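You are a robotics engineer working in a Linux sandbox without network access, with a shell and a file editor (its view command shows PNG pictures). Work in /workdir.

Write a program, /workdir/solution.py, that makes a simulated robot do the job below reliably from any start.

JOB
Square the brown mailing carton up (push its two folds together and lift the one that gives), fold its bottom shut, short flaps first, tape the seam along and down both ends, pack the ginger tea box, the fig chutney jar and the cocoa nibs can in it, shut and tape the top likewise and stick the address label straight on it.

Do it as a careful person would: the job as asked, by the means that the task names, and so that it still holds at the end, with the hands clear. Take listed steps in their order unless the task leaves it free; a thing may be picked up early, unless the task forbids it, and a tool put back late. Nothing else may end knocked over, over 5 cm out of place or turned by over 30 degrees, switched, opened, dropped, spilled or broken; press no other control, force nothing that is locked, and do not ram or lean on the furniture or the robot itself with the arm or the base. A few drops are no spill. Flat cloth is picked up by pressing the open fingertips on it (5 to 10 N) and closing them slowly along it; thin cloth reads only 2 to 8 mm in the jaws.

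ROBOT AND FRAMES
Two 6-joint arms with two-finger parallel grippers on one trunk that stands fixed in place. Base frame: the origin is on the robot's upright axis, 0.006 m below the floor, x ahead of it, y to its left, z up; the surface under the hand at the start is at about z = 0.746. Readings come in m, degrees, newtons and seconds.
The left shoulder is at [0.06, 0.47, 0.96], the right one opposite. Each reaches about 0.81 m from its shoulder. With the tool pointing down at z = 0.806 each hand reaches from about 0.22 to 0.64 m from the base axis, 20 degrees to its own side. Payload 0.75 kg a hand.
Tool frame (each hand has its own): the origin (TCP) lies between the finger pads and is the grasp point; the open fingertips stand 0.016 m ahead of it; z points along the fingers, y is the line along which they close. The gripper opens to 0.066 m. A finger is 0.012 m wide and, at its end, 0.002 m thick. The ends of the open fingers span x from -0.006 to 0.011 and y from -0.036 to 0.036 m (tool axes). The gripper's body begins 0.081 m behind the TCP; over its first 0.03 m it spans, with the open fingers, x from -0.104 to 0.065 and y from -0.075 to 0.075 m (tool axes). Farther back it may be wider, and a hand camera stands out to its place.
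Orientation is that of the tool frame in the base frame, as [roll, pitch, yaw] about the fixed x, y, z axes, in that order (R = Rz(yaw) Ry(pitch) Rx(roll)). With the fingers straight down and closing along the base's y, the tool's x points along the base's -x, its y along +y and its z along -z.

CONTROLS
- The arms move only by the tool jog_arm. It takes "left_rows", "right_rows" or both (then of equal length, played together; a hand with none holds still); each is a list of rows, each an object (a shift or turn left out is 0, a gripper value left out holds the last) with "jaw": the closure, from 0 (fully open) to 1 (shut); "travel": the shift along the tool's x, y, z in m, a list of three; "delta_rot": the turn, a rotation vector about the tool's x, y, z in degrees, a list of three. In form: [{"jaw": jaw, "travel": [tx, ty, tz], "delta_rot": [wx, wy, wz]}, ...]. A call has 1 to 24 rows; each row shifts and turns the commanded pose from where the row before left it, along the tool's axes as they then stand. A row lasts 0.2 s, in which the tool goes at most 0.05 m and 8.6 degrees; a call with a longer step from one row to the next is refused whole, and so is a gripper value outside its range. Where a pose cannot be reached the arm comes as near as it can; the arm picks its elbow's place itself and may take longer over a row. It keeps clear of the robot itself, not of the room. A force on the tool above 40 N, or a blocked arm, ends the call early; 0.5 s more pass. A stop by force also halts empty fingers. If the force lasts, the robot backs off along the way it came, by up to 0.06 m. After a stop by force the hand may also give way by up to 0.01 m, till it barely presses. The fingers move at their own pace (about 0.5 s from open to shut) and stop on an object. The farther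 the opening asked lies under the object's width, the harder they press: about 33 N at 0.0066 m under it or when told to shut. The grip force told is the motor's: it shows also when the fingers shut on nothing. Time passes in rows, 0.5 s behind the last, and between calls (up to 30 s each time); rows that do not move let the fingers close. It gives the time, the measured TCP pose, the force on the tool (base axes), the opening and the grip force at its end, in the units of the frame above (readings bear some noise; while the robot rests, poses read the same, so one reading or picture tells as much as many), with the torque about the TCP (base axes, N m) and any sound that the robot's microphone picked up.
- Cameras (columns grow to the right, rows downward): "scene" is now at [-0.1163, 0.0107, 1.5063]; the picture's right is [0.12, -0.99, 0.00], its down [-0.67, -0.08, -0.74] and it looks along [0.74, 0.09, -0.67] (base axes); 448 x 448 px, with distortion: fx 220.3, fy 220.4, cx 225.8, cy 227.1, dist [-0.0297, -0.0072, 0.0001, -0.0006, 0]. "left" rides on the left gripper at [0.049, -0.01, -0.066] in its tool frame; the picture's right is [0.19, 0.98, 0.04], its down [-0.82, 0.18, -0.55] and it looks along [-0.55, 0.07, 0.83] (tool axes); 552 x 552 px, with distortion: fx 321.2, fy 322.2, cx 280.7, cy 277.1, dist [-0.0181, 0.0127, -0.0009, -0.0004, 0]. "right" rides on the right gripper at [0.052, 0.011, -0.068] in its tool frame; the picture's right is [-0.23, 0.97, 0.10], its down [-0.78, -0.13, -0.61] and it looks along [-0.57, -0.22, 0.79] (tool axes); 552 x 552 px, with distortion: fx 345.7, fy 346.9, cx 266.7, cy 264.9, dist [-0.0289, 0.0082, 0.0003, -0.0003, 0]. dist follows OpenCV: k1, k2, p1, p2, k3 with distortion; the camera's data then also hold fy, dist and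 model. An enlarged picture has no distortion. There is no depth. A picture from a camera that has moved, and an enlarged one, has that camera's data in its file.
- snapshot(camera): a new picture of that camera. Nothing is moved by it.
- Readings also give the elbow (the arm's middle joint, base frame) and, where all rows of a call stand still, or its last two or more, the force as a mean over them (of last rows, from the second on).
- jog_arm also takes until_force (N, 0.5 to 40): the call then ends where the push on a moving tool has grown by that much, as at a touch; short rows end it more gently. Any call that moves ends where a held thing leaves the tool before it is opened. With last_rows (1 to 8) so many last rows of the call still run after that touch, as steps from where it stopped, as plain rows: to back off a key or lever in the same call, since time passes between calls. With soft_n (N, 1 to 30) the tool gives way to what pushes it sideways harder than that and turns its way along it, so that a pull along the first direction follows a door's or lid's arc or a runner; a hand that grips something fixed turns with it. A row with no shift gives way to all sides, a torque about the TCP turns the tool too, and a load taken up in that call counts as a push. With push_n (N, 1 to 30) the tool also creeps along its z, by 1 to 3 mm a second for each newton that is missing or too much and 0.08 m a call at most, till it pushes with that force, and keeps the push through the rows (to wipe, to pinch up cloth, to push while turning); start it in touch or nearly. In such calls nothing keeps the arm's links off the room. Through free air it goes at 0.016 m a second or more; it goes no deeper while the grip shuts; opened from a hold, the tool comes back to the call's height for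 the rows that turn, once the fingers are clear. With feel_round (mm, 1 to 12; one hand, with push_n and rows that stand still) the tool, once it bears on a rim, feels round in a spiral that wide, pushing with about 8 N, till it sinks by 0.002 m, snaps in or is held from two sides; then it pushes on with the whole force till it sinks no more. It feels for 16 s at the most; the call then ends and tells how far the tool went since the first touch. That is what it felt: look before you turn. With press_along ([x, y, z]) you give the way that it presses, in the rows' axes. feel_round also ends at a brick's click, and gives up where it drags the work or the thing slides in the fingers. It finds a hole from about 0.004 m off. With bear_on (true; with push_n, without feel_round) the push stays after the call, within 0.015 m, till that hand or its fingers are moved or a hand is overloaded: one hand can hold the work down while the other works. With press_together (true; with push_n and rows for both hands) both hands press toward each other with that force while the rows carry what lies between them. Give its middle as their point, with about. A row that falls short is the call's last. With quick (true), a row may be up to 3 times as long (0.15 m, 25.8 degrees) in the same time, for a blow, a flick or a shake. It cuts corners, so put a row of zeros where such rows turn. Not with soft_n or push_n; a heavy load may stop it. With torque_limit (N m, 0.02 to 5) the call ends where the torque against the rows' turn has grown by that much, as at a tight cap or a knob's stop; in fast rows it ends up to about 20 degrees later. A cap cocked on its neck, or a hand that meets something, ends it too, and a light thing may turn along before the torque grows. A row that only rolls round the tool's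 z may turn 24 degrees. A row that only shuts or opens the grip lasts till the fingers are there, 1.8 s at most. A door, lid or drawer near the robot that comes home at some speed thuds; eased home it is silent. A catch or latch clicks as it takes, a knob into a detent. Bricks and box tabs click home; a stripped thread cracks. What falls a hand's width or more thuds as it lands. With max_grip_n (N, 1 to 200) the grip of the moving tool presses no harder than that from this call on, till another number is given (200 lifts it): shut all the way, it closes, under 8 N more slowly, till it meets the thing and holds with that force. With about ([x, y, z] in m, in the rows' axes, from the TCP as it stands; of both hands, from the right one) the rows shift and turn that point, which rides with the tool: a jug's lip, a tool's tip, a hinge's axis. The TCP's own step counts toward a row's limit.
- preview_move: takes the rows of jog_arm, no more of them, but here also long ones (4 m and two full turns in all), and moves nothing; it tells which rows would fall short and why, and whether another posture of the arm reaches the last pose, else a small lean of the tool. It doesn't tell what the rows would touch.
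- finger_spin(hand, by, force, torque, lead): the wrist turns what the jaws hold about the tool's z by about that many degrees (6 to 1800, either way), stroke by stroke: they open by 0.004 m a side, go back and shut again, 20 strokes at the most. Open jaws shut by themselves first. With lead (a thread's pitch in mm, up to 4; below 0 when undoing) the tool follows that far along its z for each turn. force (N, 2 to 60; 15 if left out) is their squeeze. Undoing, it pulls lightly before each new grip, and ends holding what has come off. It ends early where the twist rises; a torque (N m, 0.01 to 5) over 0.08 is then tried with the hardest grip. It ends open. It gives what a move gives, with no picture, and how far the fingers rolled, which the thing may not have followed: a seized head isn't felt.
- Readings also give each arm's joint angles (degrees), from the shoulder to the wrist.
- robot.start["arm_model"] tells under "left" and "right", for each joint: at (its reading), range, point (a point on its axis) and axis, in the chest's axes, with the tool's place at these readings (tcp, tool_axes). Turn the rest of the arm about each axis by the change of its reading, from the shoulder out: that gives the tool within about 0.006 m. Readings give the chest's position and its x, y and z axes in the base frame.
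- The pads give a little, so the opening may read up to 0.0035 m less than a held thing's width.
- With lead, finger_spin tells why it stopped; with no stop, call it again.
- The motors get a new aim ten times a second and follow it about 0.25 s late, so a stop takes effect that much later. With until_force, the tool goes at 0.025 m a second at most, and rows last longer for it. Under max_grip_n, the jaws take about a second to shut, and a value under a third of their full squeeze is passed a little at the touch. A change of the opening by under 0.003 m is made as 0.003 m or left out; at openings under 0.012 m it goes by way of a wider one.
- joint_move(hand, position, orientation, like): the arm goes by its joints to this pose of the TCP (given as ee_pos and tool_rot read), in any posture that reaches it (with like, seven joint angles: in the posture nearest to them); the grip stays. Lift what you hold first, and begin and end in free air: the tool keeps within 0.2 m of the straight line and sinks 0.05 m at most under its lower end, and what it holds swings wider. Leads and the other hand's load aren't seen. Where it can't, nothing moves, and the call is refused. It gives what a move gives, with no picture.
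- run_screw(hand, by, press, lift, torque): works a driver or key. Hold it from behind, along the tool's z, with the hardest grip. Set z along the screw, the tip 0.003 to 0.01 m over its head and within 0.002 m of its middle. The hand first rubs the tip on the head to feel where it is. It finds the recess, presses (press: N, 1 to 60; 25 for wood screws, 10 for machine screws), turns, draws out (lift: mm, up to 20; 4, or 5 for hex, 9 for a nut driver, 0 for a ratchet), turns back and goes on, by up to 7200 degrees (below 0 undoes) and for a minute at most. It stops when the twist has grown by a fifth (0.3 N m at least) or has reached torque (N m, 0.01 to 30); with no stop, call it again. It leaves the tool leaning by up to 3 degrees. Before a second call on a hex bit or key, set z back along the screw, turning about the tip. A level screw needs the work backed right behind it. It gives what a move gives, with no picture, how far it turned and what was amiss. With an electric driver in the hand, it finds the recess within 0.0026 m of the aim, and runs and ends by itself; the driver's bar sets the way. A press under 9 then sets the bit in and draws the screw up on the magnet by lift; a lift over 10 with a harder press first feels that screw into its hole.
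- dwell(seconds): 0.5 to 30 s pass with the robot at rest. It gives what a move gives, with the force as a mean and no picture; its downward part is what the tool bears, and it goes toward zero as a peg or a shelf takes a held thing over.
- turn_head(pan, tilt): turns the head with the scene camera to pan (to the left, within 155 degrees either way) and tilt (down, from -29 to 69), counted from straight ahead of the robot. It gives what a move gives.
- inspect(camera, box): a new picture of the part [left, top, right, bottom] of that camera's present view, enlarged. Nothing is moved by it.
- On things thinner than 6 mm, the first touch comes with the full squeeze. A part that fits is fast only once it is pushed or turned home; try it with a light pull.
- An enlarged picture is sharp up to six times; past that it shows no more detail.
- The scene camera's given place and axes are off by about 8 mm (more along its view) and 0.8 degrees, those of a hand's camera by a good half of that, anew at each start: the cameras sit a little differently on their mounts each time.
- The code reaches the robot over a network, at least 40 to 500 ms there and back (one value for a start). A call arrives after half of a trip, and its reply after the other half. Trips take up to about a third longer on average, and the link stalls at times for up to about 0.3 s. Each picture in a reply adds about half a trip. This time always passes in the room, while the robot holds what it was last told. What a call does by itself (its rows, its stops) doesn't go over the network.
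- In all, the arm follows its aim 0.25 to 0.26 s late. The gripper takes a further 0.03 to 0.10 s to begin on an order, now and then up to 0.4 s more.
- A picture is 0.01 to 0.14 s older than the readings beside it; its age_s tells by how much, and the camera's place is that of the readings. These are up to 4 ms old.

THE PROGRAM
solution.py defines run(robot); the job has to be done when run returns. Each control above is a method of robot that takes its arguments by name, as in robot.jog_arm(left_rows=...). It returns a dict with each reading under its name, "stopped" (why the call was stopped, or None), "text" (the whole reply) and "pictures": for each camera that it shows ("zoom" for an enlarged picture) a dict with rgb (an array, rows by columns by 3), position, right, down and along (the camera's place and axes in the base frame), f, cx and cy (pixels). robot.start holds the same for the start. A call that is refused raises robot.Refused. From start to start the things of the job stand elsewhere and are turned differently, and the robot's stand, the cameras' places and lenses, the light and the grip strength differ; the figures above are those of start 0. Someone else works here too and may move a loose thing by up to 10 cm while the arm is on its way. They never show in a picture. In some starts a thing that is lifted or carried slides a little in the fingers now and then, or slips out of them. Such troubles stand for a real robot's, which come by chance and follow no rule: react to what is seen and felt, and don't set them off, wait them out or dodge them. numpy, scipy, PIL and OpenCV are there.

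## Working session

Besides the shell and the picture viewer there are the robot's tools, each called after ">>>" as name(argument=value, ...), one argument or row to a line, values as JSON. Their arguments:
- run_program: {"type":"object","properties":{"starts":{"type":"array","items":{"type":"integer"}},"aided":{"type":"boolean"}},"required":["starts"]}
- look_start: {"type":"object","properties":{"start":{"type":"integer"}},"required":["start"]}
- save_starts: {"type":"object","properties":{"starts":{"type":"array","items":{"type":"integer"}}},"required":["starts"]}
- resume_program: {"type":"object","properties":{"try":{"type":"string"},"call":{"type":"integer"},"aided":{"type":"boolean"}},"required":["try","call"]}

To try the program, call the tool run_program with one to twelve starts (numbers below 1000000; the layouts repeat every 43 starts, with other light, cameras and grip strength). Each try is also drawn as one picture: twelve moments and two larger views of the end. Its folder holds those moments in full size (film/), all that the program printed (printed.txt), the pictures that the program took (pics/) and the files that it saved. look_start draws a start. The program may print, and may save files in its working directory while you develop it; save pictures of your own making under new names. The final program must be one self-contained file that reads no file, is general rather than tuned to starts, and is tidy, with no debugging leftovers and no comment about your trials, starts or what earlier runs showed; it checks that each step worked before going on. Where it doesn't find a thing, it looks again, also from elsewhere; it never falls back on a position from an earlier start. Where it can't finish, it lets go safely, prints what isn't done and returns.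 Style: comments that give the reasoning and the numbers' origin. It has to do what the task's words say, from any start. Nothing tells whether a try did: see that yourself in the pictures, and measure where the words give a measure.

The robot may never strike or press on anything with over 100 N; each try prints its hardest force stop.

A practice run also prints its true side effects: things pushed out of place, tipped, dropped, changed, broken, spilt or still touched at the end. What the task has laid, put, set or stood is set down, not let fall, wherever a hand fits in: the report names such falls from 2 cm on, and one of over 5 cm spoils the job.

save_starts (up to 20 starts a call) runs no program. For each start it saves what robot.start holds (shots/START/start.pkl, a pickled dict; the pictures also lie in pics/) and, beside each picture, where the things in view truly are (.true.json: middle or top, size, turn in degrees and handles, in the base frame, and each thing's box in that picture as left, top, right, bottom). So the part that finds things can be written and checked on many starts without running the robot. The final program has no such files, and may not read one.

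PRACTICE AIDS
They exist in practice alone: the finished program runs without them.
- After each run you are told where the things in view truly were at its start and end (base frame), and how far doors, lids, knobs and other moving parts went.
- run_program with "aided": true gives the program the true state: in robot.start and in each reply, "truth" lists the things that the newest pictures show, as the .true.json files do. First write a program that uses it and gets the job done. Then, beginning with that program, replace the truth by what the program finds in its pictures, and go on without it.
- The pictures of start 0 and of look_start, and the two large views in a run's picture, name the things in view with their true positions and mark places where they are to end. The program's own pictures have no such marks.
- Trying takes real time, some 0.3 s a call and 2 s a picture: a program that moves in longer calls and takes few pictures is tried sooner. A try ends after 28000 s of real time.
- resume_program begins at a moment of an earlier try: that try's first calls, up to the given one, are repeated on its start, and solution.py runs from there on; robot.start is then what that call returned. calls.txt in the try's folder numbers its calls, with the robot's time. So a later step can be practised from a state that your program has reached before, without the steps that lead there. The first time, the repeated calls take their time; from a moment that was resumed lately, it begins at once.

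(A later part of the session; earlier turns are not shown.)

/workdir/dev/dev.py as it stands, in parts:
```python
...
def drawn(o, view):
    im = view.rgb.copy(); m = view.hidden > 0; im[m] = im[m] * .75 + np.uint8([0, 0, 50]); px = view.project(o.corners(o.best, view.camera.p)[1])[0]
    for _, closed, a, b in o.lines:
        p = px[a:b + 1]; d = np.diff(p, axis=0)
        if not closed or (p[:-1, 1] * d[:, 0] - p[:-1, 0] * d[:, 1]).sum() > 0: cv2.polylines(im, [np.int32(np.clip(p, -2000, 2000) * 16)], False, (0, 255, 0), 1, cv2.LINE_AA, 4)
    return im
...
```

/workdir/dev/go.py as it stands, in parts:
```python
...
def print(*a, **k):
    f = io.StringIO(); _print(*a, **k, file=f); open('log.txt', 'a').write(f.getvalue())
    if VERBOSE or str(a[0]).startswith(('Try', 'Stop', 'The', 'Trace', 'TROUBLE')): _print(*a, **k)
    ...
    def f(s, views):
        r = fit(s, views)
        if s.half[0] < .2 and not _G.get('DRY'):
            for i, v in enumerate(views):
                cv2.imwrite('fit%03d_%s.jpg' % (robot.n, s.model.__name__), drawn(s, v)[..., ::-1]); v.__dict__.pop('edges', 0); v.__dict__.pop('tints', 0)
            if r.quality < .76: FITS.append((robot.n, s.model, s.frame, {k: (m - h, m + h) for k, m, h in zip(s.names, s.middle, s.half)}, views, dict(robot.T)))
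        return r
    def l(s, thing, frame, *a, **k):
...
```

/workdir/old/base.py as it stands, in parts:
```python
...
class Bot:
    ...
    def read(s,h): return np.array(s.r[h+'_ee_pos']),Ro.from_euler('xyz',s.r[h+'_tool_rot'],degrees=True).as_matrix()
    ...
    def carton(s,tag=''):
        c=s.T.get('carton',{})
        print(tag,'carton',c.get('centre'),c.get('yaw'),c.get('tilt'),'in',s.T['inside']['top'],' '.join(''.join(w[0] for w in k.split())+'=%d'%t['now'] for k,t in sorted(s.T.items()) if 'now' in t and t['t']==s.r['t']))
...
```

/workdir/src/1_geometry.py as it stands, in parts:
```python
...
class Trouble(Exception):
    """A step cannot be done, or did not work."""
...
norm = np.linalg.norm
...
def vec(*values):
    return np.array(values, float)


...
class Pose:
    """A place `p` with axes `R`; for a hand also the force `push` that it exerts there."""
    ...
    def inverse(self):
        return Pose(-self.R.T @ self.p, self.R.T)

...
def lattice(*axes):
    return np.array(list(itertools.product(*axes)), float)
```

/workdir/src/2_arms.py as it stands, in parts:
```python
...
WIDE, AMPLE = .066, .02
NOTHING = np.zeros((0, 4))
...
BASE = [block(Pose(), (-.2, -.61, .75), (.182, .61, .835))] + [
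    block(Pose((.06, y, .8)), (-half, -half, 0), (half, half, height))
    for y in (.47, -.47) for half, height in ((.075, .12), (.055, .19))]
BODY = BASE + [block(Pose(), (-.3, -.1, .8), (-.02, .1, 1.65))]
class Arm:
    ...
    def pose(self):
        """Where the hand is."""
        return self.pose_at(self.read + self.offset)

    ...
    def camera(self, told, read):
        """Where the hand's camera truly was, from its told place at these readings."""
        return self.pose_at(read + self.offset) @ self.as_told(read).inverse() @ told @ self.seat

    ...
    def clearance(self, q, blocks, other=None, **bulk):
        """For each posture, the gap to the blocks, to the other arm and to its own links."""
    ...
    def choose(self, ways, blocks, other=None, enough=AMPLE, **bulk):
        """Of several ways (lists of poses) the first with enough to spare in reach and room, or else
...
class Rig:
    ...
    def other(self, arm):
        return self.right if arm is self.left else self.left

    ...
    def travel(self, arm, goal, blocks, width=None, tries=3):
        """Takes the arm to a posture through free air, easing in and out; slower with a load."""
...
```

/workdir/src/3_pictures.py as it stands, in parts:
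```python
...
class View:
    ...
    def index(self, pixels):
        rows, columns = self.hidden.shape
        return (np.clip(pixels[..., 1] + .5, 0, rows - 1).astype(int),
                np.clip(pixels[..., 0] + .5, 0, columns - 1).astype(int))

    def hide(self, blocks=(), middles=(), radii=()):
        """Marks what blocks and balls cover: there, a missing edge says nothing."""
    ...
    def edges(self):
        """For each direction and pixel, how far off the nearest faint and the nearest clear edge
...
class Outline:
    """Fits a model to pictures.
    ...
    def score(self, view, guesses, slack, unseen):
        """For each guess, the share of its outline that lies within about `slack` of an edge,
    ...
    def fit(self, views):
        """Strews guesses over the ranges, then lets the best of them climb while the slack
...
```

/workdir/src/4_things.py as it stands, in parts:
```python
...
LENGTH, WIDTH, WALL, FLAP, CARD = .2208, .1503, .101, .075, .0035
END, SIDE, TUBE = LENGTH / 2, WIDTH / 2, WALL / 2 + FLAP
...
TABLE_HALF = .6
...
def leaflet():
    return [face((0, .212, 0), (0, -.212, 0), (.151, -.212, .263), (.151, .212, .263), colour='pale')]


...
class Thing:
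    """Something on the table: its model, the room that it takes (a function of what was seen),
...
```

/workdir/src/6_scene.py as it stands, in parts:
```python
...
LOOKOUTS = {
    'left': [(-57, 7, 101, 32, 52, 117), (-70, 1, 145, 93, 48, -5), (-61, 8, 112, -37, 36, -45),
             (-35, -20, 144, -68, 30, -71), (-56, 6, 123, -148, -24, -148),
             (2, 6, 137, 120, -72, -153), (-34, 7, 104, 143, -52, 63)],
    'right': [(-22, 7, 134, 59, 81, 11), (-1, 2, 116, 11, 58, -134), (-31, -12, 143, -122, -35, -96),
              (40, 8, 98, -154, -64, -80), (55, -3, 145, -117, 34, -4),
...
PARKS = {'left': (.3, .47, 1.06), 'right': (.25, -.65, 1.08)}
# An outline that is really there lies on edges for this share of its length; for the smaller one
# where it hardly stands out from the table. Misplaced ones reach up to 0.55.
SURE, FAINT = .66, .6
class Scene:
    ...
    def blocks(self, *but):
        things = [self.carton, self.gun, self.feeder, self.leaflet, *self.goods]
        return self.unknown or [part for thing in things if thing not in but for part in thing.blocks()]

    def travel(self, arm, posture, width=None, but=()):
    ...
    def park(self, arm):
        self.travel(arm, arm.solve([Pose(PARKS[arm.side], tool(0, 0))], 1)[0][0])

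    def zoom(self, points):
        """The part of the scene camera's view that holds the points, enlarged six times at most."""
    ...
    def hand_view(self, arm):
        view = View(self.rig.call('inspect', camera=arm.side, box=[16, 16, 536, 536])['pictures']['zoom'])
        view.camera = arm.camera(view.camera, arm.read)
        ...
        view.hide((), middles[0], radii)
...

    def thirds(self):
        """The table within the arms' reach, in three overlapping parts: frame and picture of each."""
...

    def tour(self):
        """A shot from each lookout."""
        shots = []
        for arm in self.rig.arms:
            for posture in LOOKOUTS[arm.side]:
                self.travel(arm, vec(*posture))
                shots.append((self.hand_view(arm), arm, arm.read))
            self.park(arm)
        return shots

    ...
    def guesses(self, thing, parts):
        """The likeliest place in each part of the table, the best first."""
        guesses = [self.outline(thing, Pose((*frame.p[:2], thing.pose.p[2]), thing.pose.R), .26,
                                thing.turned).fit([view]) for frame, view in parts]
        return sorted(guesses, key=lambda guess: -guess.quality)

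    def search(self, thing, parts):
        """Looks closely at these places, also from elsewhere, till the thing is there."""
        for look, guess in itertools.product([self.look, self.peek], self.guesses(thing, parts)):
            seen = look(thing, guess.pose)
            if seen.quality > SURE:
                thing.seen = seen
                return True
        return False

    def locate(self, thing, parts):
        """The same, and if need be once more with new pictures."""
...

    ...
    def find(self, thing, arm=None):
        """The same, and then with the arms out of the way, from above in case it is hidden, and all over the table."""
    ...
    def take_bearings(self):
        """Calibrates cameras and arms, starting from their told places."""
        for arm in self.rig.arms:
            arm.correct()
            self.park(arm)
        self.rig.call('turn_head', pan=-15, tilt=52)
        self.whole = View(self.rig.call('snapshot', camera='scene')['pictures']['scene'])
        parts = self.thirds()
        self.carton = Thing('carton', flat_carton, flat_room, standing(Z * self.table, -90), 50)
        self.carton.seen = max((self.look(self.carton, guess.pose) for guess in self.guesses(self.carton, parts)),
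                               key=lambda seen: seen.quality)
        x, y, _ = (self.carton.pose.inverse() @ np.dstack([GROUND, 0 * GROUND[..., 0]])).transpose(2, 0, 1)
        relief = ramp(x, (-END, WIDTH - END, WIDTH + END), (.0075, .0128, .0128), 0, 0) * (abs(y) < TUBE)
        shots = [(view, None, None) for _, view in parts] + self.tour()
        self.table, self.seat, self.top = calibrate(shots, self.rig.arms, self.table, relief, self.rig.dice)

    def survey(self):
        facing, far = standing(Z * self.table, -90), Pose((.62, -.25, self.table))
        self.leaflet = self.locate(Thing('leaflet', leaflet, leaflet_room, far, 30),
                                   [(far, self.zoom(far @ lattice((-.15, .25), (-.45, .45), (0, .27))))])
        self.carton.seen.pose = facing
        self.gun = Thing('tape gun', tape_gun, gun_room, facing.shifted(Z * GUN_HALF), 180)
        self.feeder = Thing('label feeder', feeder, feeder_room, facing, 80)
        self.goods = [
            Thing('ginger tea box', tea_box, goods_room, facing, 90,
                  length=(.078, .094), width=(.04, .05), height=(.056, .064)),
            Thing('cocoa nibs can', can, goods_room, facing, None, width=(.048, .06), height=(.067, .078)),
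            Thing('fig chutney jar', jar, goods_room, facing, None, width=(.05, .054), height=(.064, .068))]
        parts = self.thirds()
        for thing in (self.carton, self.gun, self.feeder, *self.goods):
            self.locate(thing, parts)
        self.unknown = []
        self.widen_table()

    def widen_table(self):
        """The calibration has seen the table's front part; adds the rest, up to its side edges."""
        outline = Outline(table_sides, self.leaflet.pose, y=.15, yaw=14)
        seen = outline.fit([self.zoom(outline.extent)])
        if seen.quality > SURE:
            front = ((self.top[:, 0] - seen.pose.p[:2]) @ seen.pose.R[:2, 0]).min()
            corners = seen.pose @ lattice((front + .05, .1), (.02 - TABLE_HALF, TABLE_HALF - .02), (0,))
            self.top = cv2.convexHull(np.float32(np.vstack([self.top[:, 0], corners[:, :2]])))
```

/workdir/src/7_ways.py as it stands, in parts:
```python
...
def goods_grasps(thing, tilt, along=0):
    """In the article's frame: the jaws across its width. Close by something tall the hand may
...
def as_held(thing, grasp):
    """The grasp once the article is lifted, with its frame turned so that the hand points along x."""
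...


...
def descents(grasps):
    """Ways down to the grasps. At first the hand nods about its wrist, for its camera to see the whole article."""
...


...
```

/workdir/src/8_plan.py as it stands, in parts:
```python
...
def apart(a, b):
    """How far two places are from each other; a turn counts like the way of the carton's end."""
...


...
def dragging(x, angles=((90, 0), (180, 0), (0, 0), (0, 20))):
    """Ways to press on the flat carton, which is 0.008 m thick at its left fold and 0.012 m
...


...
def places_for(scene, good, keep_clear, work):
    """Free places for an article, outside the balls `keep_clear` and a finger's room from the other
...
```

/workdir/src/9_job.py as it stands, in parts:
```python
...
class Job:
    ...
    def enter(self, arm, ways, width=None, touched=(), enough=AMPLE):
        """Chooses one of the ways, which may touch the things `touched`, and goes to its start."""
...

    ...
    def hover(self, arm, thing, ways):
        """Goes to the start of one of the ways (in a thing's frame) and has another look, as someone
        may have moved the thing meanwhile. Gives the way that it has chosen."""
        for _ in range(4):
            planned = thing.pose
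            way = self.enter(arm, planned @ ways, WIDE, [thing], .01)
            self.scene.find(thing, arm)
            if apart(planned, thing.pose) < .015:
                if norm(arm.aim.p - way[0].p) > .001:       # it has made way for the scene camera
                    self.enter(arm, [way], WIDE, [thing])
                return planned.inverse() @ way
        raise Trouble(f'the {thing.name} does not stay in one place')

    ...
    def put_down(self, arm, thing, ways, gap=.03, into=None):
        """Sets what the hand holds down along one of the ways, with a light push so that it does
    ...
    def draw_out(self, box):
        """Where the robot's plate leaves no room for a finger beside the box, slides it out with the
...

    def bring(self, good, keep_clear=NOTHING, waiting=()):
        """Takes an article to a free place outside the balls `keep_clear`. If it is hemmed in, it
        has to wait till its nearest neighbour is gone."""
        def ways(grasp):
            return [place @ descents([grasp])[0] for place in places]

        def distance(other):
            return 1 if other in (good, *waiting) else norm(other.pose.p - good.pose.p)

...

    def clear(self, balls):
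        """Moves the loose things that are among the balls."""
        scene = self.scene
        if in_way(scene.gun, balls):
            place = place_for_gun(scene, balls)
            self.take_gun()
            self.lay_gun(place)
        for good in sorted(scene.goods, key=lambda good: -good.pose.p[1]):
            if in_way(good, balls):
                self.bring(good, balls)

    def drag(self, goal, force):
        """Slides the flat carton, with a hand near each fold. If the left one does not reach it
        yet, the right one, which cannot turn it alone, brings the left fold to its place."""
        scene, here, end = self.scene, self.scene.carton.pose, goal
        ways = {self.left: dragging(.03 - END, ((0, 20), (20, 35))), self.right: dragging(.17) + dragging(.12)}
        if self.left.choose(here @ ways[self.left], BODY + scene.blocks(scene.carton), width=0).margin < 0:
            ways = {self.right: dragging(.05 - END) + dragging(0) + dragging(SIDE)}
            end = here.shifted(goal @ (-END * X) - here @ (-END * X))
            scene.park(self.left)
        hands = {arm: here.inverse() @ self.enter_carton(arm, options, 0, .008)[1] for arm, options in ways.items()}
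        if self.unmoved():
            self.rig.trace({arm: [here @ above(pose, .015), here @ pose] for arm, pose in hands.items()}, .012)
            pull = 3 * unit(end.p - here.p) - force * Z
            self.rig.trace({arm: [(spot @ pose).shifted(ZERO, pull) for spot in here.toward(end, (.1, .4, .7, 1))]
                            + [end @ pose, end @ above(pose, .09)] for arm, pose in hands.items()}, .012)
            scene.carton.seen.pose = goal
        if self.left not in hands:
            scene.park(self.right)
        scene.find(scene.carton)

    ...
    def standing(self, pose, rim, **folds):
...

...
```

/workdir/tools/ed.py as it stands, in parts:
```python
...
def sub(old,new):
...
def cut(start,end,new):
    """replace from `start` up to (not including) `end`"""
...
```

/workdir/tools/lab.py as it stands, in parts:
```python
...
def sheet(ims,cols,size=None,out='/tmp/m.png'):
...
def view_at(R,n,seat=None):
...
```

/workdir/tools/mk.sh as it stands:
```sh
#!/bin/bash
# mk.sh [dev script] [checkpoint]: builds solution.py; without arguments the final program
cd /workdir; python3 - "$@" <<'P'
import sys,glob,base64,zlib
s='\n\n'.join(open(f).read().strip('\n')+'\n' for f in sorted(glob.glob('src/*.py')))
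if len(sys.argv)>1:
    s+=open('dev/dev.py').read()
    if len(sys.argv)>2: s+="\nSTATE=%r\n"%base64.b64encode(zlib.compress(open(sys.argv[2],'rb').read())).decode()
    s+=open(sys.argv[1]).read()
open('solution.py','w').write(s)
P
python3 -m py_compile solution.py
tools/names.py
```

```bash
cd /workdir; cat src/3_pictures.py; cat src/5_calibration.py
```

```text
# ---------------------------------------------------------------------------------- pictures

# Light and colour cast vary so much that the table can have the hue of the tea box or of the
# jar's lid. So things are found by their outlines, and a colour only has to be plausible:
# these are generous ranges of green / red, blue / green and brightness.
COLOURS = {'red': ((0, .55, 60), (.6, 1.5, 255)), 'orange': ((0, .2, 60), (.6, 1.5, 255)),
           'yellow': ((.72, 0, 100), (1.15, .7, 255)), 'pale': ((.78, .78, 100), (1.25, 1.3, 255)),
           'dark': ((.65, .65, 0), (2, 2, 130)), 'black': ((.3, .4, 0), (2, 2, 110))}
DIRECTIONS = 12


class View:
    """An undistorted picture and its camera, whose axes are right, down and along the view."""

    def __init__(self, picture):
        axes = np.column_stack([picture[name] for name in ('right', 'down', 'along')])
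        self.camera = Pose(picture['position'], Rotation.from_matrix(axes).as_matrix())
        self.rgb, self.focal = picture['rgb'], picture['f']
        self.centre = vec(picture['cx'], picture['cy'])
        self.hidden = np.pad(np.zeros(np.subtract(self.rgb.shape[:2], 2), np.uint8), 1, constant_values=1)

    def project(self, points):
        local = (points - self.camera.p) @ self.camera.R
        return self.centre + self.focal * local[..., :2] / np.maximum(local[..., 2:], .01)

    def scale(self, points):
        """Pixels per metre."""
        return self.focal / np.maximum((points - self.camera.p) @ self.camera.R[:, 2], .01)

    def index(self, pixels):
        rows, columns = self.hidden.shape
        return (np.clip(pixels[..., 1] + .5, 0, rows - 1).astype(int),
                np.clip(pixels[..., 0] + .5, 0, columns - 1).astype(int))

    def hide(self, blocks=(), middles=(), radii=()):
        """Marks what blocks and balls cover: there, a missing edge says nothing."""
        for pose, half in blocks:
            corners = self.project(pose @ (lattice(*[(-1, 1)] * 3) * half))
            cv2.fillConvexPoly(self.hidden, cv2.convexHull(np.int32(corners)), 1)
        for middle, radius in zip(middles, radii):
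            size = int(radius * self.scale(middle))
            if size < .6 * self.focal:      # a larger one is beside or behind a hand's own camera
                cv2.circle(self.hidden, np.int32(self.project(middle)), size, 1, -1)

    def tints(self):
        red, green, blue = cv2.split(cv2.blur(np.float32(self.rgb), (5, 5)) + 1)
        return np.dstack([green / red, blue / green, np.maximum(red, blue)])

    def likeness(self, colour, pixels):
        """From 0 to 1, how well the pixels pass for one of COLOURS."""
        at = self.index(pixels)
        beyond = (self.tints[at] - np.clip(self.tints[at], *COLOURS[colour])) / (.1, .12, 30)
        return np.where(self.hidden[at], .7, np.exp(-(beyond ** 2).sum(-1)))

    def edges(self):
        """For each direction and pixel, how far off the nearest faint and the nearest clear edge
        of that direction lie. Hue counts double, as shadows and glints have none."""
        lab = cv2.cvtColor(np.float32(self.rgb) / 255, cv2.COLOR_RGB2Lab) * np.float32([1, 2, 1.5])
        lab = cv2.GaussianBlur(lab, (0, 0), 1)
        across, down = (cv2.Sobel(lab, -1, *order) for order in ((1, 0), (0, 1)))
        a, b = (cv2.GaussianBlur(part.sum(2), (0, 0), 1.5)
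                for part in (2 * across * down, across ** 2 - down ** 2))
        direction = np.degrees(np.arctan2(a, b)) / 2 + 90
        found = [cv2.Canny(np.int16(10 * across), np.int16(10 * down), limit, 1.5 * limit, L2gradient=True)
                 for limit in (70, 200)]
        return np.array([np.dstack([cv2.distanceTransform(np.uint8((edge == 0) | (abs(wrapped(direction - angle, 180)) > 17)),
                                                          cv2.DIST_L2, 3) for edge in found])
                         for angle in np.arange(DIRECTIONS) * 180 / DIRECTIONS]).clip(0, 1000)


class Outline:
    """Fits a model to pictures.

    A model is a function of its sizes that gives lines (colour or None, corners). A closed line
    is a face, and counts only from the side from which it runs anticlockwise. The model stands
    in `frame`, moved by x, y and yaw; `ranges` gives each of these and each size to be found,
    as (least, most) or as one number for either way. Without a yaw, the thing is round and
    its model is turned towards each camera.
    """

    def __init__(self, model, frame, **ranges):
        self.model, self.frame, self.names = model, frame, list(ranges)
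        low, high = np.transpose([span if np.ndim(span) else (-span, span) for span in ranges.values()])
        self.middle, self.half = (low + high) / 2, (high - low) / 2
        self.dice = np.random.default_rng(0)
        lines, self.extent = self.corners(self.dice.uniform(-1, 1, (100, len(low))), ZERO)
        ends = np.cumsum([len(line) for _, line in lines])
        self.lines = [(colour, line[0] is line[-1], end - len(line), end - 1)
                      for (colour, line), end in zip(lines, ends)]
        # Some 150 samples, spread evenly along the lines.
        lengths = norm(np.diff(self.extent, axis=1), axis=2).mean(0)
        lengths[ends[:-1] - 1] = 0
        counts = np.ceil(130 * lengths / lengths.sum()).astype(int)
        self.sides = np.repeat(np.arange(len(counts)), counts)
        self.shares = np.concatenate([(np.arange(n) + .5) / n for n in counts if n])[:, None]

    def values(self, guesses):
        """Guesses run from -1 to 1 over each range."""
        return dict(zip(self.names, (self.middle + self.half * guesses).T))

    def corners(self, guesses, eye):
        sizes = self.values(guesses)
        away = (self.frame.p - eye) @ self.frame.R
        x, y, yaw = (np.reshape(sizes.pop(name, unset), (-1, 1))
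                     for name, unset in (('x', 0), ('y', 0), ('yaw', atan2(away[1], away[0]))))
        lines = self.model(**sizes)
        local = np.empty((3, len(guesses), sum(len(line) for _, line in lines)))
        for k, corner in enumerate(corner for _, line in lines for corner in line):
            local[0, :, k], local[1, :, k], local[2, :, k] = corner
        u, v, w = local
        return lines, self.frame @ np.dstack([x + u * cos(yaw) - v * sin(yaw),
                                              y + u * sin(yaw) + v * cos(yaw), w])

    def score(self, view, guesses, slack, unseen):
        """For each guess, the share of its outline that lies within about `slack` of an edge,
        less for wrong colours. Hidden parts count as poor, with the weight `unseen`."""
        pixels = view.project(self.corners(guesses, view.camera.p)[1])
        steps = np.diff(pixels, axis=1)
        weight, colours = np.ones(steps.shape[:2]), []
        for colour, closed, first, last in self.lines:
            points, runs = pixels[:, first:last], steps[:, first:last]
            if closed:
                area = (points[..., 1] * runs[..., 0] - points[..., 0] * runs[..., 1]).sum(1)
                weight[area < 0, first:last] = 0
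            if colour:
                inside = .75 * points + .25 * points.mean(1, keepdims=True)
                colours.append(view.likeness(colour, inside[:, ::1 + (last - first) // 8]).mean(1))
        direction = np.rint(atan2(steps[..., 1], steps[..., 0]) * DIRECTIONS / 180).astype(int) % DIRECTIONS
        at = view.index(pixels[:, self.sides] + steps[:, self.sides] * self.shares)
        off = view.edges[(direction[:, self.sides], *at)] / np.float32(max(1.5, slack * view.scale(self.frame.p)))
        near, hidden = 1 / (1 + off ** 2), view.hidden[at]
        weight = weight[:, self.sides] * np.where(hidden, unseen, 1) + 1e-9
        share = (np.where(hidden, .3, (near[..., 0] + near[..., 1]) / 2) * weight).sum(1) / weight.sum(1)
        return share - .4 * (1 - np.mean(colours or [1], 0))

    def fit(self, views):
        """Strews guesses over the ranges, then lets the best of them climb while the slack
        shrinks. Gives the pose, the sizes and the quality (0 to 1) of the winner."""
        def scores(guesses, slack, unseen=.5):
            return np.mean([self.score(view, guesses, slack, unseen) for view in views], 0)

        n = len(self.names)
        seen = np.hstack([view.project(self.corners(np.eye(n + 1, n) / 100, view.camera.p)[1])
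                          / view.scale(self.frame.p) for view in views])
        moves = 100 * (seen[:-1] - seen[-1]).reshape(n, -1)

        def strides(slack):
            """Changes of a guess that move the outline by about the slack."""
            return np.linalg.cholesky(np.linalg.inv(moves @ moves.T / seen.shape[1] / slack ** 2 + np.eye(n)))

        slack = max(.006, norm(self.extent[0].std(0)) / 8)
        count = int(np.clip(np.prod(1.5 / np.diag(strides(slack))), 1000, 40000))
        guesses = self.dice.uniform(-1, 1, (count, n))
        marks = np.concatenate([scores(guesses[k:k + 1000], slack) for k in range(0, count, 1000)])
        for slack, keep in zip(np.geomspace(slack, .0004, 30), np.geomspace(80, 4, 30).astype(int)):
            shape = (keep, 10 + 500 // keep, n)
            jumps = .6 * self.dice.standard_t(2, shape) * self.dice.integers(0, 2, shape)
            jumps[:, 0] = 0
            tries = np.clip(guesses[np.argsort(-marks)[:keep], None] + jumps @ strides(slack).T, -1, 1)
            marks = scores(tries.reshape(-1, n), slack).reshape(shape[:2])
            guesses, marks = tries[np.arange(keep), marks.argmax(1)], marks.max(1)
        self.best = guesses[[marks.argmax()]]
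        sizes = self.values(self.best[0])
        x, y, yaw = (sizes.pop(name, 0) for name in ('x', 'y', 'yaw'))
        return SimpleNamespace(pose=self.frame @ standing((x, y, 0), yaw), **sizes,
                               quality=scores(self.best, .0025, unseen=.15)[0])
# ------------------------------------------------------------------------------- calibration

# The hands truly lie up to 6 degrees from their readings, some 2 cm at the fingertips, and the
# carton's folds are 7 mm thick. So all three cameras look at the table, patches of its grain
# are matched between their pictures, and one fit gives what makes the pictures agree:
# the table's height, how the scene camera sits, and for each arm its joints' zero errors, how
# it stands on its foot and how its camera sits. These are their likely sizes, in mm and degrees.
SPREAD = np.r_[10, 5, 5, 7, .5, .5, .5, np.tile(np.r_[.6, .6, .6, 2.5, 1.5, 2, 3, 3, 3, .3, .3, .3,
                                                      3, 3, 5, .4, .4, .4], 2)]
GROUND = np.stack(np.meshgrid(np.arange(.1, .85, .001), np.arange(-.9, .45, .001), indexing='ij'), -1)
PATCH = 22


def grain(view, surface):
    """The picture laid onto the surface, with only its fine pattern left, and where it covers a patch."""
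    pixels = view.project(surface).astype(np.float32)
    flat = cv2.remap(view.rgb, pixels, None, cv2.INTER_LINEAR)
    # The robot is dark; and a surface seen from afar or at a slant has no grain left.
    rays = surface - view.camera.p
    sharp = np.einsum('ijk,ijk->ij', rays, rays) < .003 * view.focal * -rays[..., 2]
    valid = cv2.erode(np.float32(sharp & (flat[..., 0] > 70)), np.ones((9, 9)))

    def mean(image, width):
        return (cv2.GaussianBlur(image * valid, (0, 0), width)
                / (cv2.GaussianBlur(valid, (0, 0), width) + 1e-4))

    light = np.log(cv2.cvtColor(flat, cv2.COLOR_RGB2GRAY) + np.float32(10))
    pattern = mean(light, 1) - mean(light, 4)
    return pattern / (np.sqrt(mean(pattern ** 2, 6)) + .003) * valid, cv2.blur(valid, (2 * PATCH, 2 * PATCH)) > .8


def shift_between(first, second, row, column, reach):
    """By how many cells a patch of the first pattern lies off in the second; None if unclear."""
    def around(image, half):
        return image[row - half:row + half + 1, column - half:column + half + 1]

    like = cv2.matchTemplate(around(second, PATCH + reach), around(first, PATCH), cv2.TM_CCOEFF_NORMED)
    _, best, _, (j, i) = cv2.minMaxLoc(like)
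    if best < .5 or min(i, j) == 0 or max(i, j) == 2 * reach:
        return None
    (a, b, c), (d, _, e), (f, g, h) = like[i - 1:i + 2, j - 1:j + 2]
    mixed = (c + f - a - h) / 4
    curve = np.array([[2 * best - b - g, mixed], [mixed, 2 * best - d - e]])
    rival = cv2.circle(like, (j, i), 4, 0, -1).max()
    # Straight grain fixes one direction only, and the carton's flutes repeat.
    if np.linalg.eigvalsh(curve)[0] < .004 or rival > best - .05:
        return None
    return vec(i, j) - reach + np.linalg.solve(curve, vec(g - b, e - d) / 2)


def match_grain(views, surface, reach, dice):
    """Pairs of sightings of one spot: the views' numbers, and the spot as each of them places it."""
    patterns, covered = zip(*(grain(view, surface) for view in views))
    pairs, spots = [], []
    edge = PATCH + reach + 2
    for row, column in itertools.product(*(range(edge, size - edge, 18) for size in surface.shape[:2])):
        seen = dice.permutation(np.flatnonzero([mask[row, column] for mask in covered]))
        for a, b in [*zip(seen, seen[1:]), *zip(seen, seen[2:])]:
            if norm(views[a].camera.p - views[b].camera.p) > .01:
                shift = shift_between(patterns[a], patterns[b], row, column, reach)
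                if shift is not None:
                    pairs.append((a, b))
                    spots.append(surface[row, column] + [ZERO, (*shift / 1000, 0)])
    return np.array(pairs), np.array(spots)


def calibrate(shots, arms, table, relief, dice):
    """Corrects the arms from shots (view, arm or None, joint readings) of the table with `relief`
    lying on it. Gives the table's height, how the scene camera sits, and the outline of the part
    of the table that several pictures have shown to be there."""
    told = [view.camera for view, _, _ in shots]

    def slip(errors):
        return Pose(errors[:3] / 1000, twist(errors[3:]))

    def cameras(errors):
        for arm, (offset, foot, seat) in zip(arms, errors[7:].reshape(2, 3, 6)):
            arm.correct(offset, slip(foot), slip(seat))
        return [arm.camera(camera, read) if arm else camera @ slip(errors[1:7])
                for camera, (_, arm, read) in zip(told, shots)]

    def paired(errors):
        places, axes = zip(*((camera.p, camera.R) for camera in cameras(errors)))
        return np.array(places)[pairs] - Z * errors[0] / 1000, np.array(axes)[pairs]

    def misses(errors):
        """How far apart (mm) the two rays of each pair meet the surface."""
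        places, axes = paired(errors)
        ways = np.einsum('...ij,...j', axes, rays)
        hits = places + ways * (spots - places)[..., 2:] / ways[..., 2:]
        return 1000 * (hits[:, 0, :2] - hits[:, 1, :2])

    errors, views = np.zeros(len(SPREAD)), [view for view, _, _ in shots]
    for reach, loose, tight in ((45, 30, 2), (25, 10, 1), (5, 1.5, .5)):
        for view, camera in zip(views, cameras(errors)):
            view.camera = camera.shifted(-Z * errors[0] / 1000)
        pairs, spots = match_grain(views, np.dstack([GROUND, relief + table]), reach, dice)
        if len(pairs) < 100:
            raise Trouble('the table shows too little pattern to calibrate the arms')
        places, axes = paired(errors)
        rays = np.einsum('...ji,...j', axes, spots - places)
        # However many patches a picture has, they share its errors and count as 25 at most.
        share = np.sqrt(np.minimum(1, 25 / np.bincount(pairs.ravel())[pairs].min(1)))
        for tolerance in np.geomspace(loose, tight, 10):
            miss = misses(errors)
            weight = (share / tolerance / (1 + (miss ** 2).sum(1) / tolerance ** 2))[:, None]
            slopes = np.array([((misses(errors + step) - miss) / .01 * weight).ravel()
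                               for step in .01 * np.eye(len(errors))])
            errors = errors - np.linalg.solve(slopes @ slopes.T + np.diag(SPREAD ** -2),
                                              slopes @ (miss * weight).ravel() + errors / SPREAD ** 2)
    agree = norm(misses(errors), axis=1) < 1
    counts = np.bincount(pairs[agree].ravel(), minlength=len(shots))
    for arm in arms:
        if sum(count > 30 for count, shot in zip(counts, shots) if shot[1] is arm) < 5:
            raise Trouble(f'the pictures of the {arm.side} hand do not agree with each other')
    seen, times = np.unique(spots[agree, 0, :2], axis=0, return_counts=True)
    return table + errors[0] / 1000, slip(errors[1:7]), cv2.convexHull(np.float32(seen[times > 1]))
```

```bash
cd /workdir; head -14 runs/114_start25/calls.txt; cat > /tmp/l25d.py <<'E'
exec(open('/workdir/tools/lab.py').read())
R='runs/114_start25'
calls=[int(l.split()[0]) for l in open(R+'/calls.txt') if l.split()[-1]=='inspect']
ims=[]
for n,y in zip(calls[:3],(.12,-.22,-.58)):
    v=view_at(R,n); v.hide(BASE)
    for fr,r,t in ((standing((.44,y,.742),-90),.26,50),(standing((.273,-.315,.742),-104),.03,10)):
        o=Outline(flat_carton,fr,x=r,y=r,yaw=t); f=o.fit([v]); print(n,f.pose.p.round(3),round(f.pose.yaw),round(f.quality,2),[round(o.score(v,o.best,s,.5)[0],2) for s in (.02,.01,.005,.0025,.0004)])
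        if y==-.22: ims.append(drawn(o,v))
sheet(ims,2,500)
E
tools/mk.sh dev/go.py; time python /tmp/l25d.py
```

```text
1 0.8 s joint_move
2 5.5 s jog_arm
3 6.3 s joint_move
4 9.2 s jog_arm
5 10.5 s turn_head
6 10.6 s snapshot
7 10.8 s inspect
8 11.0 s inspect
9 11.2 s inspect
10 12.5 s inspect
11 12.9 s inspect
12 13.5 s inspect
13 19.3 s jog_arm
14 22.5 s jog_arm
7 [0.442 0.272 0.742] -104 0.44 [np.float64(0.84), np.float64(0.72), np.float64(0.58), np.float64(0.44), np.float64(0.42)]
7 [ 0.274 -0.288  0.742] -94 0.31 [np.float64(0.32), np.float64(0.31), np.float64(0.31), np.float64(0.3), np.float64(0.3)]
8 [ 0.678 -0.465  0.742] -118 0.46 [np.float64(0.82), np.float64(0.71), np.float64(0.58), np.float64(0.46), np.float64(0.44)]
8 [ 0.279 -0.314  0.742] -105 0.82 [np.float64(0.73), np.float64(0.72), np.float64(0.71), np.float64(0.68), np.float64(0.67)]
9 [ 0.569 -0.404  0.742] -119 0.42 [np.float64(0.86), np.float64(0.72), np.float64(0.57), np.float64(0.42), np.float64(0.42)]
9 [ 0.28  -0.315  0.742] -105 0.77 [np.float64(0.79), np.float64(0.77), np.float64(0.74), np.float64(0.67), np.float64(0.66)]
real	0m1.948s
user	0m2.086s
sys	0m0.072s
```

View /tmp/m.png

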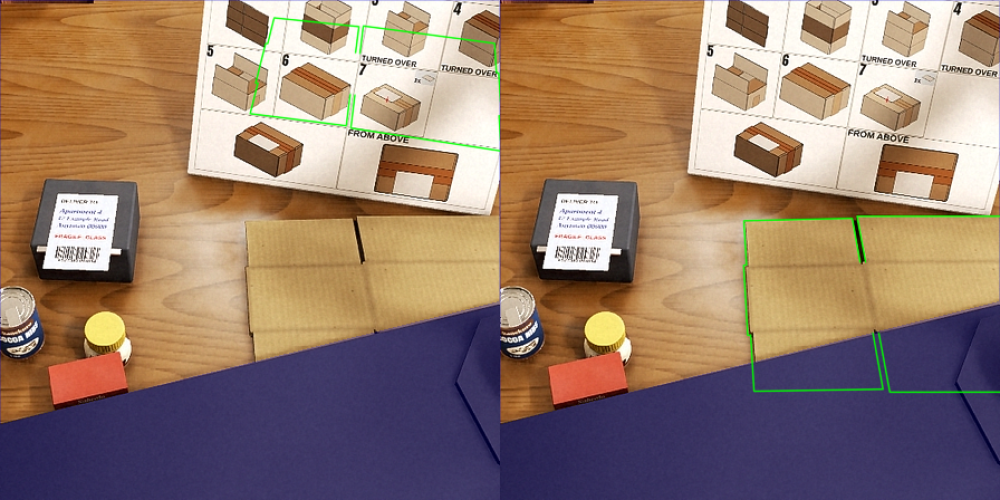

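```bash
cd /workdir; cp -r src old/src_1540; cat tools/ed.py; cat > /tmp/e.py <<'E'
exec(open('/workdir/tools/ed.py').read())
sub('''        return self.unknown or [part for thing in things if thing not in but for part in thing.blocks()]
''','''        return self.unknown + [part for thing in things if thing and thing not in but for part in thing.blocks()]
''')
sub('''    def tour(self):
        """A shot from each lookout."""
        shots = []
        for arm in self.rig.arms:
            for posture in LOOKOUTS[arm.side]:
                self.travel(arm, vec(*posture))
                shots.append((self.hand_view(arm), arm, arm.read))
''','''    def far_part(self):
        frame = Pose((.62, -.25, self.table))
        return [(frame, self.zoom(frame @ lattice((-.15, .25), (-.45, .45), (0, .27))))]

    def tour(self):
        """A shot from each lookout that is free."""
        shots = []
        for arm in self.rig.arms:
            for posture in np.array(LOOKOUTS[arm.side], float):
                if arm.clearance(posture, self.leaflet.blocks())[0] > .02:
                    self.travel(arm, posture)
                    shots.append((self.hand_view(arm), arm, arm.read))
''')
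sub('''    def search(self, thing, parts):
        """Looks closely at these places, also from elsewhere, till the thing is there."""
        for look, guess in itertools.product([self.look, self.peek], self.guesses(thing, parts)):
            seen = look(thing, guess.pose)
''','''    def estimate(self, thing, parts):
        """Takes the best of them, as no outline fits well before the camera is calibrated."""
        thing.seen = max((self.look(thing, guess) for guess in self.guesses(thing, parts)), key=lambda seen: seen.quality)
        return thing

    def search(self, thing, parts):
        """Looks closely at these places, then also from elsewhere and into the blind spot, till the thing is there."""
        guesses, blind = self.guesses(thing, parts), Pose((*BLIND_SPOT, thing.pose.p[2]), thing.pose.R)
        for look, guess in [*itertools.product([self.look, self.peek], guesses), (self.peek, blind)]:
            seen = look(thing, guess)
''')
sub('''        return sorted(guesses, key=lambda guess: -guess.quality)
''','''        return [guess.pose for guess in sorted(guesses, key=lambda guess: -guess.quality)]
''')
sub('''# An outline that is really''','''# The right arm's foot hides this part of the table from the scene camera.
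BLIND_SPOT = .14, -.72
# An outline that is really''')
sub('''        parts = self.thirds()
        self.carton = Thing('carton', flat_carton, flat_room, standing(Z * self.table, -90), 50)
        self.carton.seen = max((self.look(self.carton, guess.pose) for guess in self.guesses(self.carton, parts)),
                               key=lambda seen: seen.quality)
''','''        self.leaflet = self.estimate(Thing('leaflet', leaflet, leaflet_room, Pose(Z * self.table), 30), self.far_part())
        parts = self.thirds()
        self.carton = self.estimate(Thing('carton', flat_carton, flat_room, standing(Z * self.table, -90), 50), parts)
''')
sub('''        facing, far = standing(Z * self.table, -90), Pose((.62, -.25, self.table))
        self.leaflet = self.locate(Thing('leaflet', leaflet, leaflet_room, far, 30),
                                   [(far, self.zoom(far @ lattice((-.15, .25), (-.45, .45), (0, .27))))])
        self.carton.seen.pose = facing
''','''        self.leaflet = self.locate(Thing('leaflet', leaflet, leaflet_room, Pose(Z * self.table), 30), self.far_part())
        self.carton.seen.pose = facing = standing(Z * self.table, -90)
''')
sub('''        """The calibration has seen the table's front part; adds the rest, up to its side edges."""
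        outline = Outline(table_sides, self.leaflet.pose, y=.15, yaw=14)
        seen = outline.fit([self.zoom(outline.extent)])
        if seen.quality > SURE:
            front = ((self.top[:, 0] - seen.pose.p[:2]) @ seen.pose.R[:2, 0]).min()
            corners = seen.pose @ lattice((front + .05, .1), (.02 - TABLE_HALF, TABLE_HALF - .02), (0,))
            self.top = cv2.convexHull(np.float32(np.vstack([self.top[:, 0], corners[:, :2]])))
''','''        """The calibration has seen a part of the table; adds what bears the carton, and the rest up to its side edges."""
        def add(points):
            self.top = cv2.convexHull(np.float32(np.vstack([self.top[:, 0], points[:, :2]])))

        add(self.carton.pose @ lattice((-END, END), (-WALL / 2,), (0,)))
        outline = Outline(table_sides, self.leaflet.pose, y=.15, yaw=14)
        seen = outline.fit([self.zoom(outline.extent)])
        if seen.quality > SURE:
            front = ((self.top[:, 0] - seen.pose.p[:2]) @ seen.pose.R[:2, 0]).min()
            add(seen.pose @ lattice((front + .05, .1), (.02 - TABLE_HALF, TABLE_HALF - .02), (0,)))
''')
sub('''        for _ in range(4):
            planned = thing.pose
            way = self.enter(arm, planned @ ways, WIDE, [thing], .01)
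            self.scene.find(thing, arm)
            if apart(planned, thing.pose) < .015:
''','''        for slack in (.015, .02, .03, .03):     # the cameras may also just differ
            planned = thing.pose
            way = self.enter(arm, planned @ ways, WIDE, [thing], .01)
            self.scene.find(thing, arm)
            if apart(planned, thing.pose) < slack:
''')
cut('''    def bring(self, good''','''    def clear(self, balls):''','''    def carrier(self, good, places):
        """The hand that can best take an article to one of the places, the earlier in the list the better."""
        def ways(grasp):
            return [place @ descents([grasp])[0] for place in places]

        blocks, plans = BODY + self.scene.blocks(good), [SimpleNamespace(margin=-1)]
        for arm, tilt in itertools.product(self.rig.arms, (0, 18, 32)):
            grasps = goods_grasps(good, tilt)
            pick = arm.choose(good.pose @ descents(grasps), blocks, width=WIDE, enough=.01)
            if pick.margin > 0 and places:
                options = ways(as_held(good, good.pose.inverse() @ pick.way[-1]))
                put = arm.choose(options, blocks, enough=.008, width=WIDE)
                plans.append(SimpleNamespace(margin=min(pick.margin, put.margin, .008) - 1e-5 * options.index(put.way),
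                                             arm=arm, grasps=grasps, ways=ways))
        return max(plans, key=lambda plan: plan.margin)

    def carry(self, good, plan):
        if plan.margin < -.008:
            raise Trouble(f'no hand can move the {good.name}')
        self.scene.park(self.rig.other(plan.arm))
        grasp = self.pick(plan.arm, good, plan.grasps)
        good.seen.pose = self.put_down(plan.arm, good, plan.ways(grasp)) @ grasp.inverse()
        self.scene.find(good, plan.arm)

    def bring(self, good, keep_clear=NOTHING, waiting=()):
        """Takes an article to a free place outside the balls `keep_clear`. If it is hemmed in, it has to wait
        till its nearest neighbour is gone; if neither hand reaches both places, it is set down between them."""
        def distance(other):
            return 1 if other in (good, *waiting) else norm(other.pose.p - good.pose.p)

        if good.turned:
            self.draw_out(good)
        places = places_for(self.scene, good, keep_clear, self.work.pose)
        plan, neighbour = self.carrier(good, places), min(self.scene.goods, key=distance)
        if plan.margin < .002 and distance(neighbour) < .12:
            self.bring(neighbour, np.vstack([keep_clear, (*good.pose.p, .09)]), (good, *waiting))
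            return self.bring(good, keep_clear, waiting)
        if plan.margin < -.002:
            between = sorted(places_for(self.scene, good, NOTHING, self.work.pose), key=lambda place: norm(place.p[:2] * (1, 2)))
            self.carry(good, self.carrier(good, between))
            plan = self.carrier(good, places)
        self.carry(good, plan)

''')
sub('''        ways = {self.left: dragging(.03 - END, ((0, 20), (20, 35))), self.right: dragging(.17) + dragging(.12)}
''','''        both_ends = [way + here.inverse() @ goal @ way for way in dragging(.03 - END, ((0, 20), (20, 35)))]
        ways = {self.left: both_ends, self.right: dragging(.17) + dragging(.12)}
''')
E
python /tmp/e.py; sed -n 1,200p src/1_geometry.py | grep -n "def \|class "; grep -n "guess" dev/*.py | head; cat tools/dry.py | head -70
```

```text
"""sub(old, new): replace once in whichever src/dev file holds it"""
import glob
def sub(old,new):
    hits=[f for f in glob.glob('/workdir/src/*.py')+['/workdir/dev/go.py','/workdir/dev/dev.py'] if old in open(f).read()]
    assert len(hits)==1 and open(hits[0]).read().count(old)==1,(hits,old)
    s=open(hits[0]).read(); open(hits[0],'w').write(s.replace(old,new))
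def cut(start,end,new):
    """replace from `start` up to (not including) `end`"""
    hits=[f for f in glob.glob('/workdir/src/*.py')+['/workdir/dev/go.py'] if start in open(f).read()]
    assert len(hits)==1 and open(hits[0]).read().count(start)==1,(hits,start)
    s=open(hits[0]).read(); a=s.index(start); b=s.index(end,a+len(start)) if end else len(s); open(hits[0],'w').write(s[:a]+new+s[b:])
22:class Trouble(Exception):
26:class Astray(Trouble):
38:def vec(*values):
42:def unit(v):
46:def sin(angle):
50:def cos(angle):
54:def atan2(y, x):
58:def wrapped(angle, period=360):
62:def heading(yaw):
66:def turn(axis, angle):
78:def twist(vector):
82:def twist_of(R):
86:def tool(yaw, tilt, spin=0):
92:class Pose:
95:    def __init__(self, p=ZERO, R=np.eye(3), push=ZERO):
98:    def __matmul__(self, other):
106:    def inverse(self):
109:    def shifted(self, by, push=ZERO):
112:    def toward(self, other, shares):
118:    def yaw(self):
122:def standing(p, yaw):
126:def block(frame, low, high):
131:def distance_to(blocks, points):
141:def lattice(*axes):
#!/usr/bin/env python3
# dry run of solution.py against a kinematic stub: dry.py [start ...]
import sys,pickle,json,numpy as np,os,glob,cv2,time
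from scipy.spatial.transform import Rotation as Ro
def load(path='/workdir/solution.py'):
    G={'__name__':'solution'}; exec(compile(open(path).read(),path,'exec'),G); G['DRY']=True; return G
def survey(st):
    f=sorted(glob.glob(f'/workdir/runs/*_start{st}/survey.pkl')); return pickle.load(open(f[-1],'rb')) if f else None
def axes(p): return np.column_stack([p['right'],p['down'],p['along']])
def Kof(p): return np.array([[p['f'],0,p['cx']],[0,p['f'],p['cy']],[0,0,1]])
class Stub:
    class Refused(Exception): pass
    def __init__(s,G,st):
        s.st=st; s.G=G; s.start=S=pickle.load(open(f'/workdir/shots/{st}/start.pkl','rb')); s.D=survey(st)
        s.truth=list(s.D['T0'].values()) if s.D else json.load(open(f'/workdir/shots/{st}/pics/000_scene.true.json'))['things']
        S['truth']=s.truth
        s.arm={h:G['Arm'](h) for h in('left','right')}; s.t=0; s.pics=0; s.calls=0
        s.q={h:np.delete(S[h+'_joint angles'],2)*a.mirror for h,a in s.arm.items()}; s.w={h:.066 for h in s.arm}
        s.cmd={h:a.pose_at(s.q[h]) for h,a in s.arm.items()}
    def reply(s,**k):
        s.calls+=1; s.t+=.3; r=dict(text='taken heard rip snap',stopped=None,t=round(s.t,1),**k)
        for h,a in s.arm.items():
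            q=s.q[h]-a.lag(s.q[h],np.zeros(3)); r[h+'_joint angles']=np.insert(q*a.mirror,2,0).tolist(); r[h+'_grip_width']=s.w[h]; r[h+'_ee_pos']=a.pose_at(q).p.tolist(); r[h+'_force']=[0,0,0]
        return r
    def set(s,h,pose,like):
        a=s.arm[h]; S=[a.solve([pose],b)[0][0] for b in(1,-1)]; s.cmd[h]=pose
        s.q[h]=min(S,key=lambda q:np.abs(q-like).max())
        if np.linalg.norm(a.pose_at(s.q[h]).p-pose.p)>.001: print('STUB out of reach',h,pose.p)
    def joint_move(s,hand,position,orientation,like):
        json.dumps([position,orientation,like]); s.t+=1
        s.set(hand,s.G['Pose'](position,Ro.from_euler('xyz',orientation,degrees=True).as_matrix()),np.delete(like,2)*s.arm[hand].mirror); return s.reply()
    def jog_arm(s,**kw):
        json.dumps(kw); n=set()
        for h in s.arm:
            for r in kw.get(h+'_rows',[]):
                n.add(len(kw[h+'_rows'])); t,w=np.array(r.get('travel',[0,0,0.])),np.array(r.get('delta_rot',[0,0,0.]))
                if np.linalg.norm(t)>.05 or np.linalg.norm(w)>8.6: raise s.Refused('row too long')
                s.set(h,s.cmd[h]@s.G['Pose'](t,s.G['twist'](w)),s.q[h])
                if 'jaw' in r: s.w[h]=.066*(1-r['jaw'])
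        assert len(n)==1 and 1<=max(n)<=24; s.t+=.2*max(n)+.5; return s.reply()
    def dwell(s,seconds): s.t+=seconds; return s.reply()
    def turn_head(s,pan,tilt): return s.reply()
    def snapshot(s,camera):
        s.pics+=1; return s.reply(pictures={camera:s.D['scene'] if s.D and camera=='scene' else s.start['pictures'][camera]},truth=s.truth)
    def inspect(s,camera,box):
        json.dumps(box); s.pics+=1
        if not s.D: return s.reply(pictures={'zoom':s.start['pictures']['scene']},truth=s.truth)
        if camera!='scene':
            h,q,p=min((e for e in s.D['hand'] if e[0]==camera),key=lambda e:np.abs(e[1]-s.q[camera]).max())
            r=s.reply(pictures={'zoom':p},truth=s.truth)
            if np.abs(q-s.q[camera]).max()<8: r[h+'_joint angles']=np.insert(q*s.arm[h].mirror,2,0).tolist()
            return r
        return s.reply(pictures={'zoom':synth(s.D,box)},truth=s.truth)
def synth(D,box):
    c=D['scene']; l,t,r,b=box; k=448/max(r-l,b-t)
    p=dict(position=c['position'],right=c['right'],down=c['down'],along=c['along'],f=c['f']*k,cx=(c['cx']+.5-l)*k-.5,cy=(c['cy']+.5-t)*k-.5)
    out=np.zeros((448,448,3),np.uint8)
    for q in [c]+D['over']+D['tiles']:
        H=Kof(p)@axes(p).T@axes(q)@np.linalg.inv(Kof(q)); k=q['f']/p['f']
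        im=cv2.GaussianBlur(q['rgb'],(0,0),.45*k) if k>1.5 else q['rgb']
        m=cv2.warpPerspective(np.pad(np.ones((444,444),np.uint8),2),H,(448,448),flags=cv2.INTER_NEAREST)>0
        if m.any(): out[m]=cv2.warpPerspective(im,H,(448,448),flags=cv2.INTER_CUBIC)[m]
    return dict(p,rgb=out)
if __name__=='__main__':
    os.makedirs('/tmp/dry',exist_ok=True); os.chdir('/tmp/dry')
    for st in sys.argv[1:] or ['16']:
        os.makedirs('/tmp/dry/'+st,exist_ok=True); os.chdir('/tmp/dry/'+st); G=load(); R=Stub(G,st); t=time.time(); G['run'](R); print(f'== dry {st}: {R.calls} calls, {R.pics} pics, sim {R.t:.0f} s, cpu {time.time()-t:.0f} s',flush=True)
```

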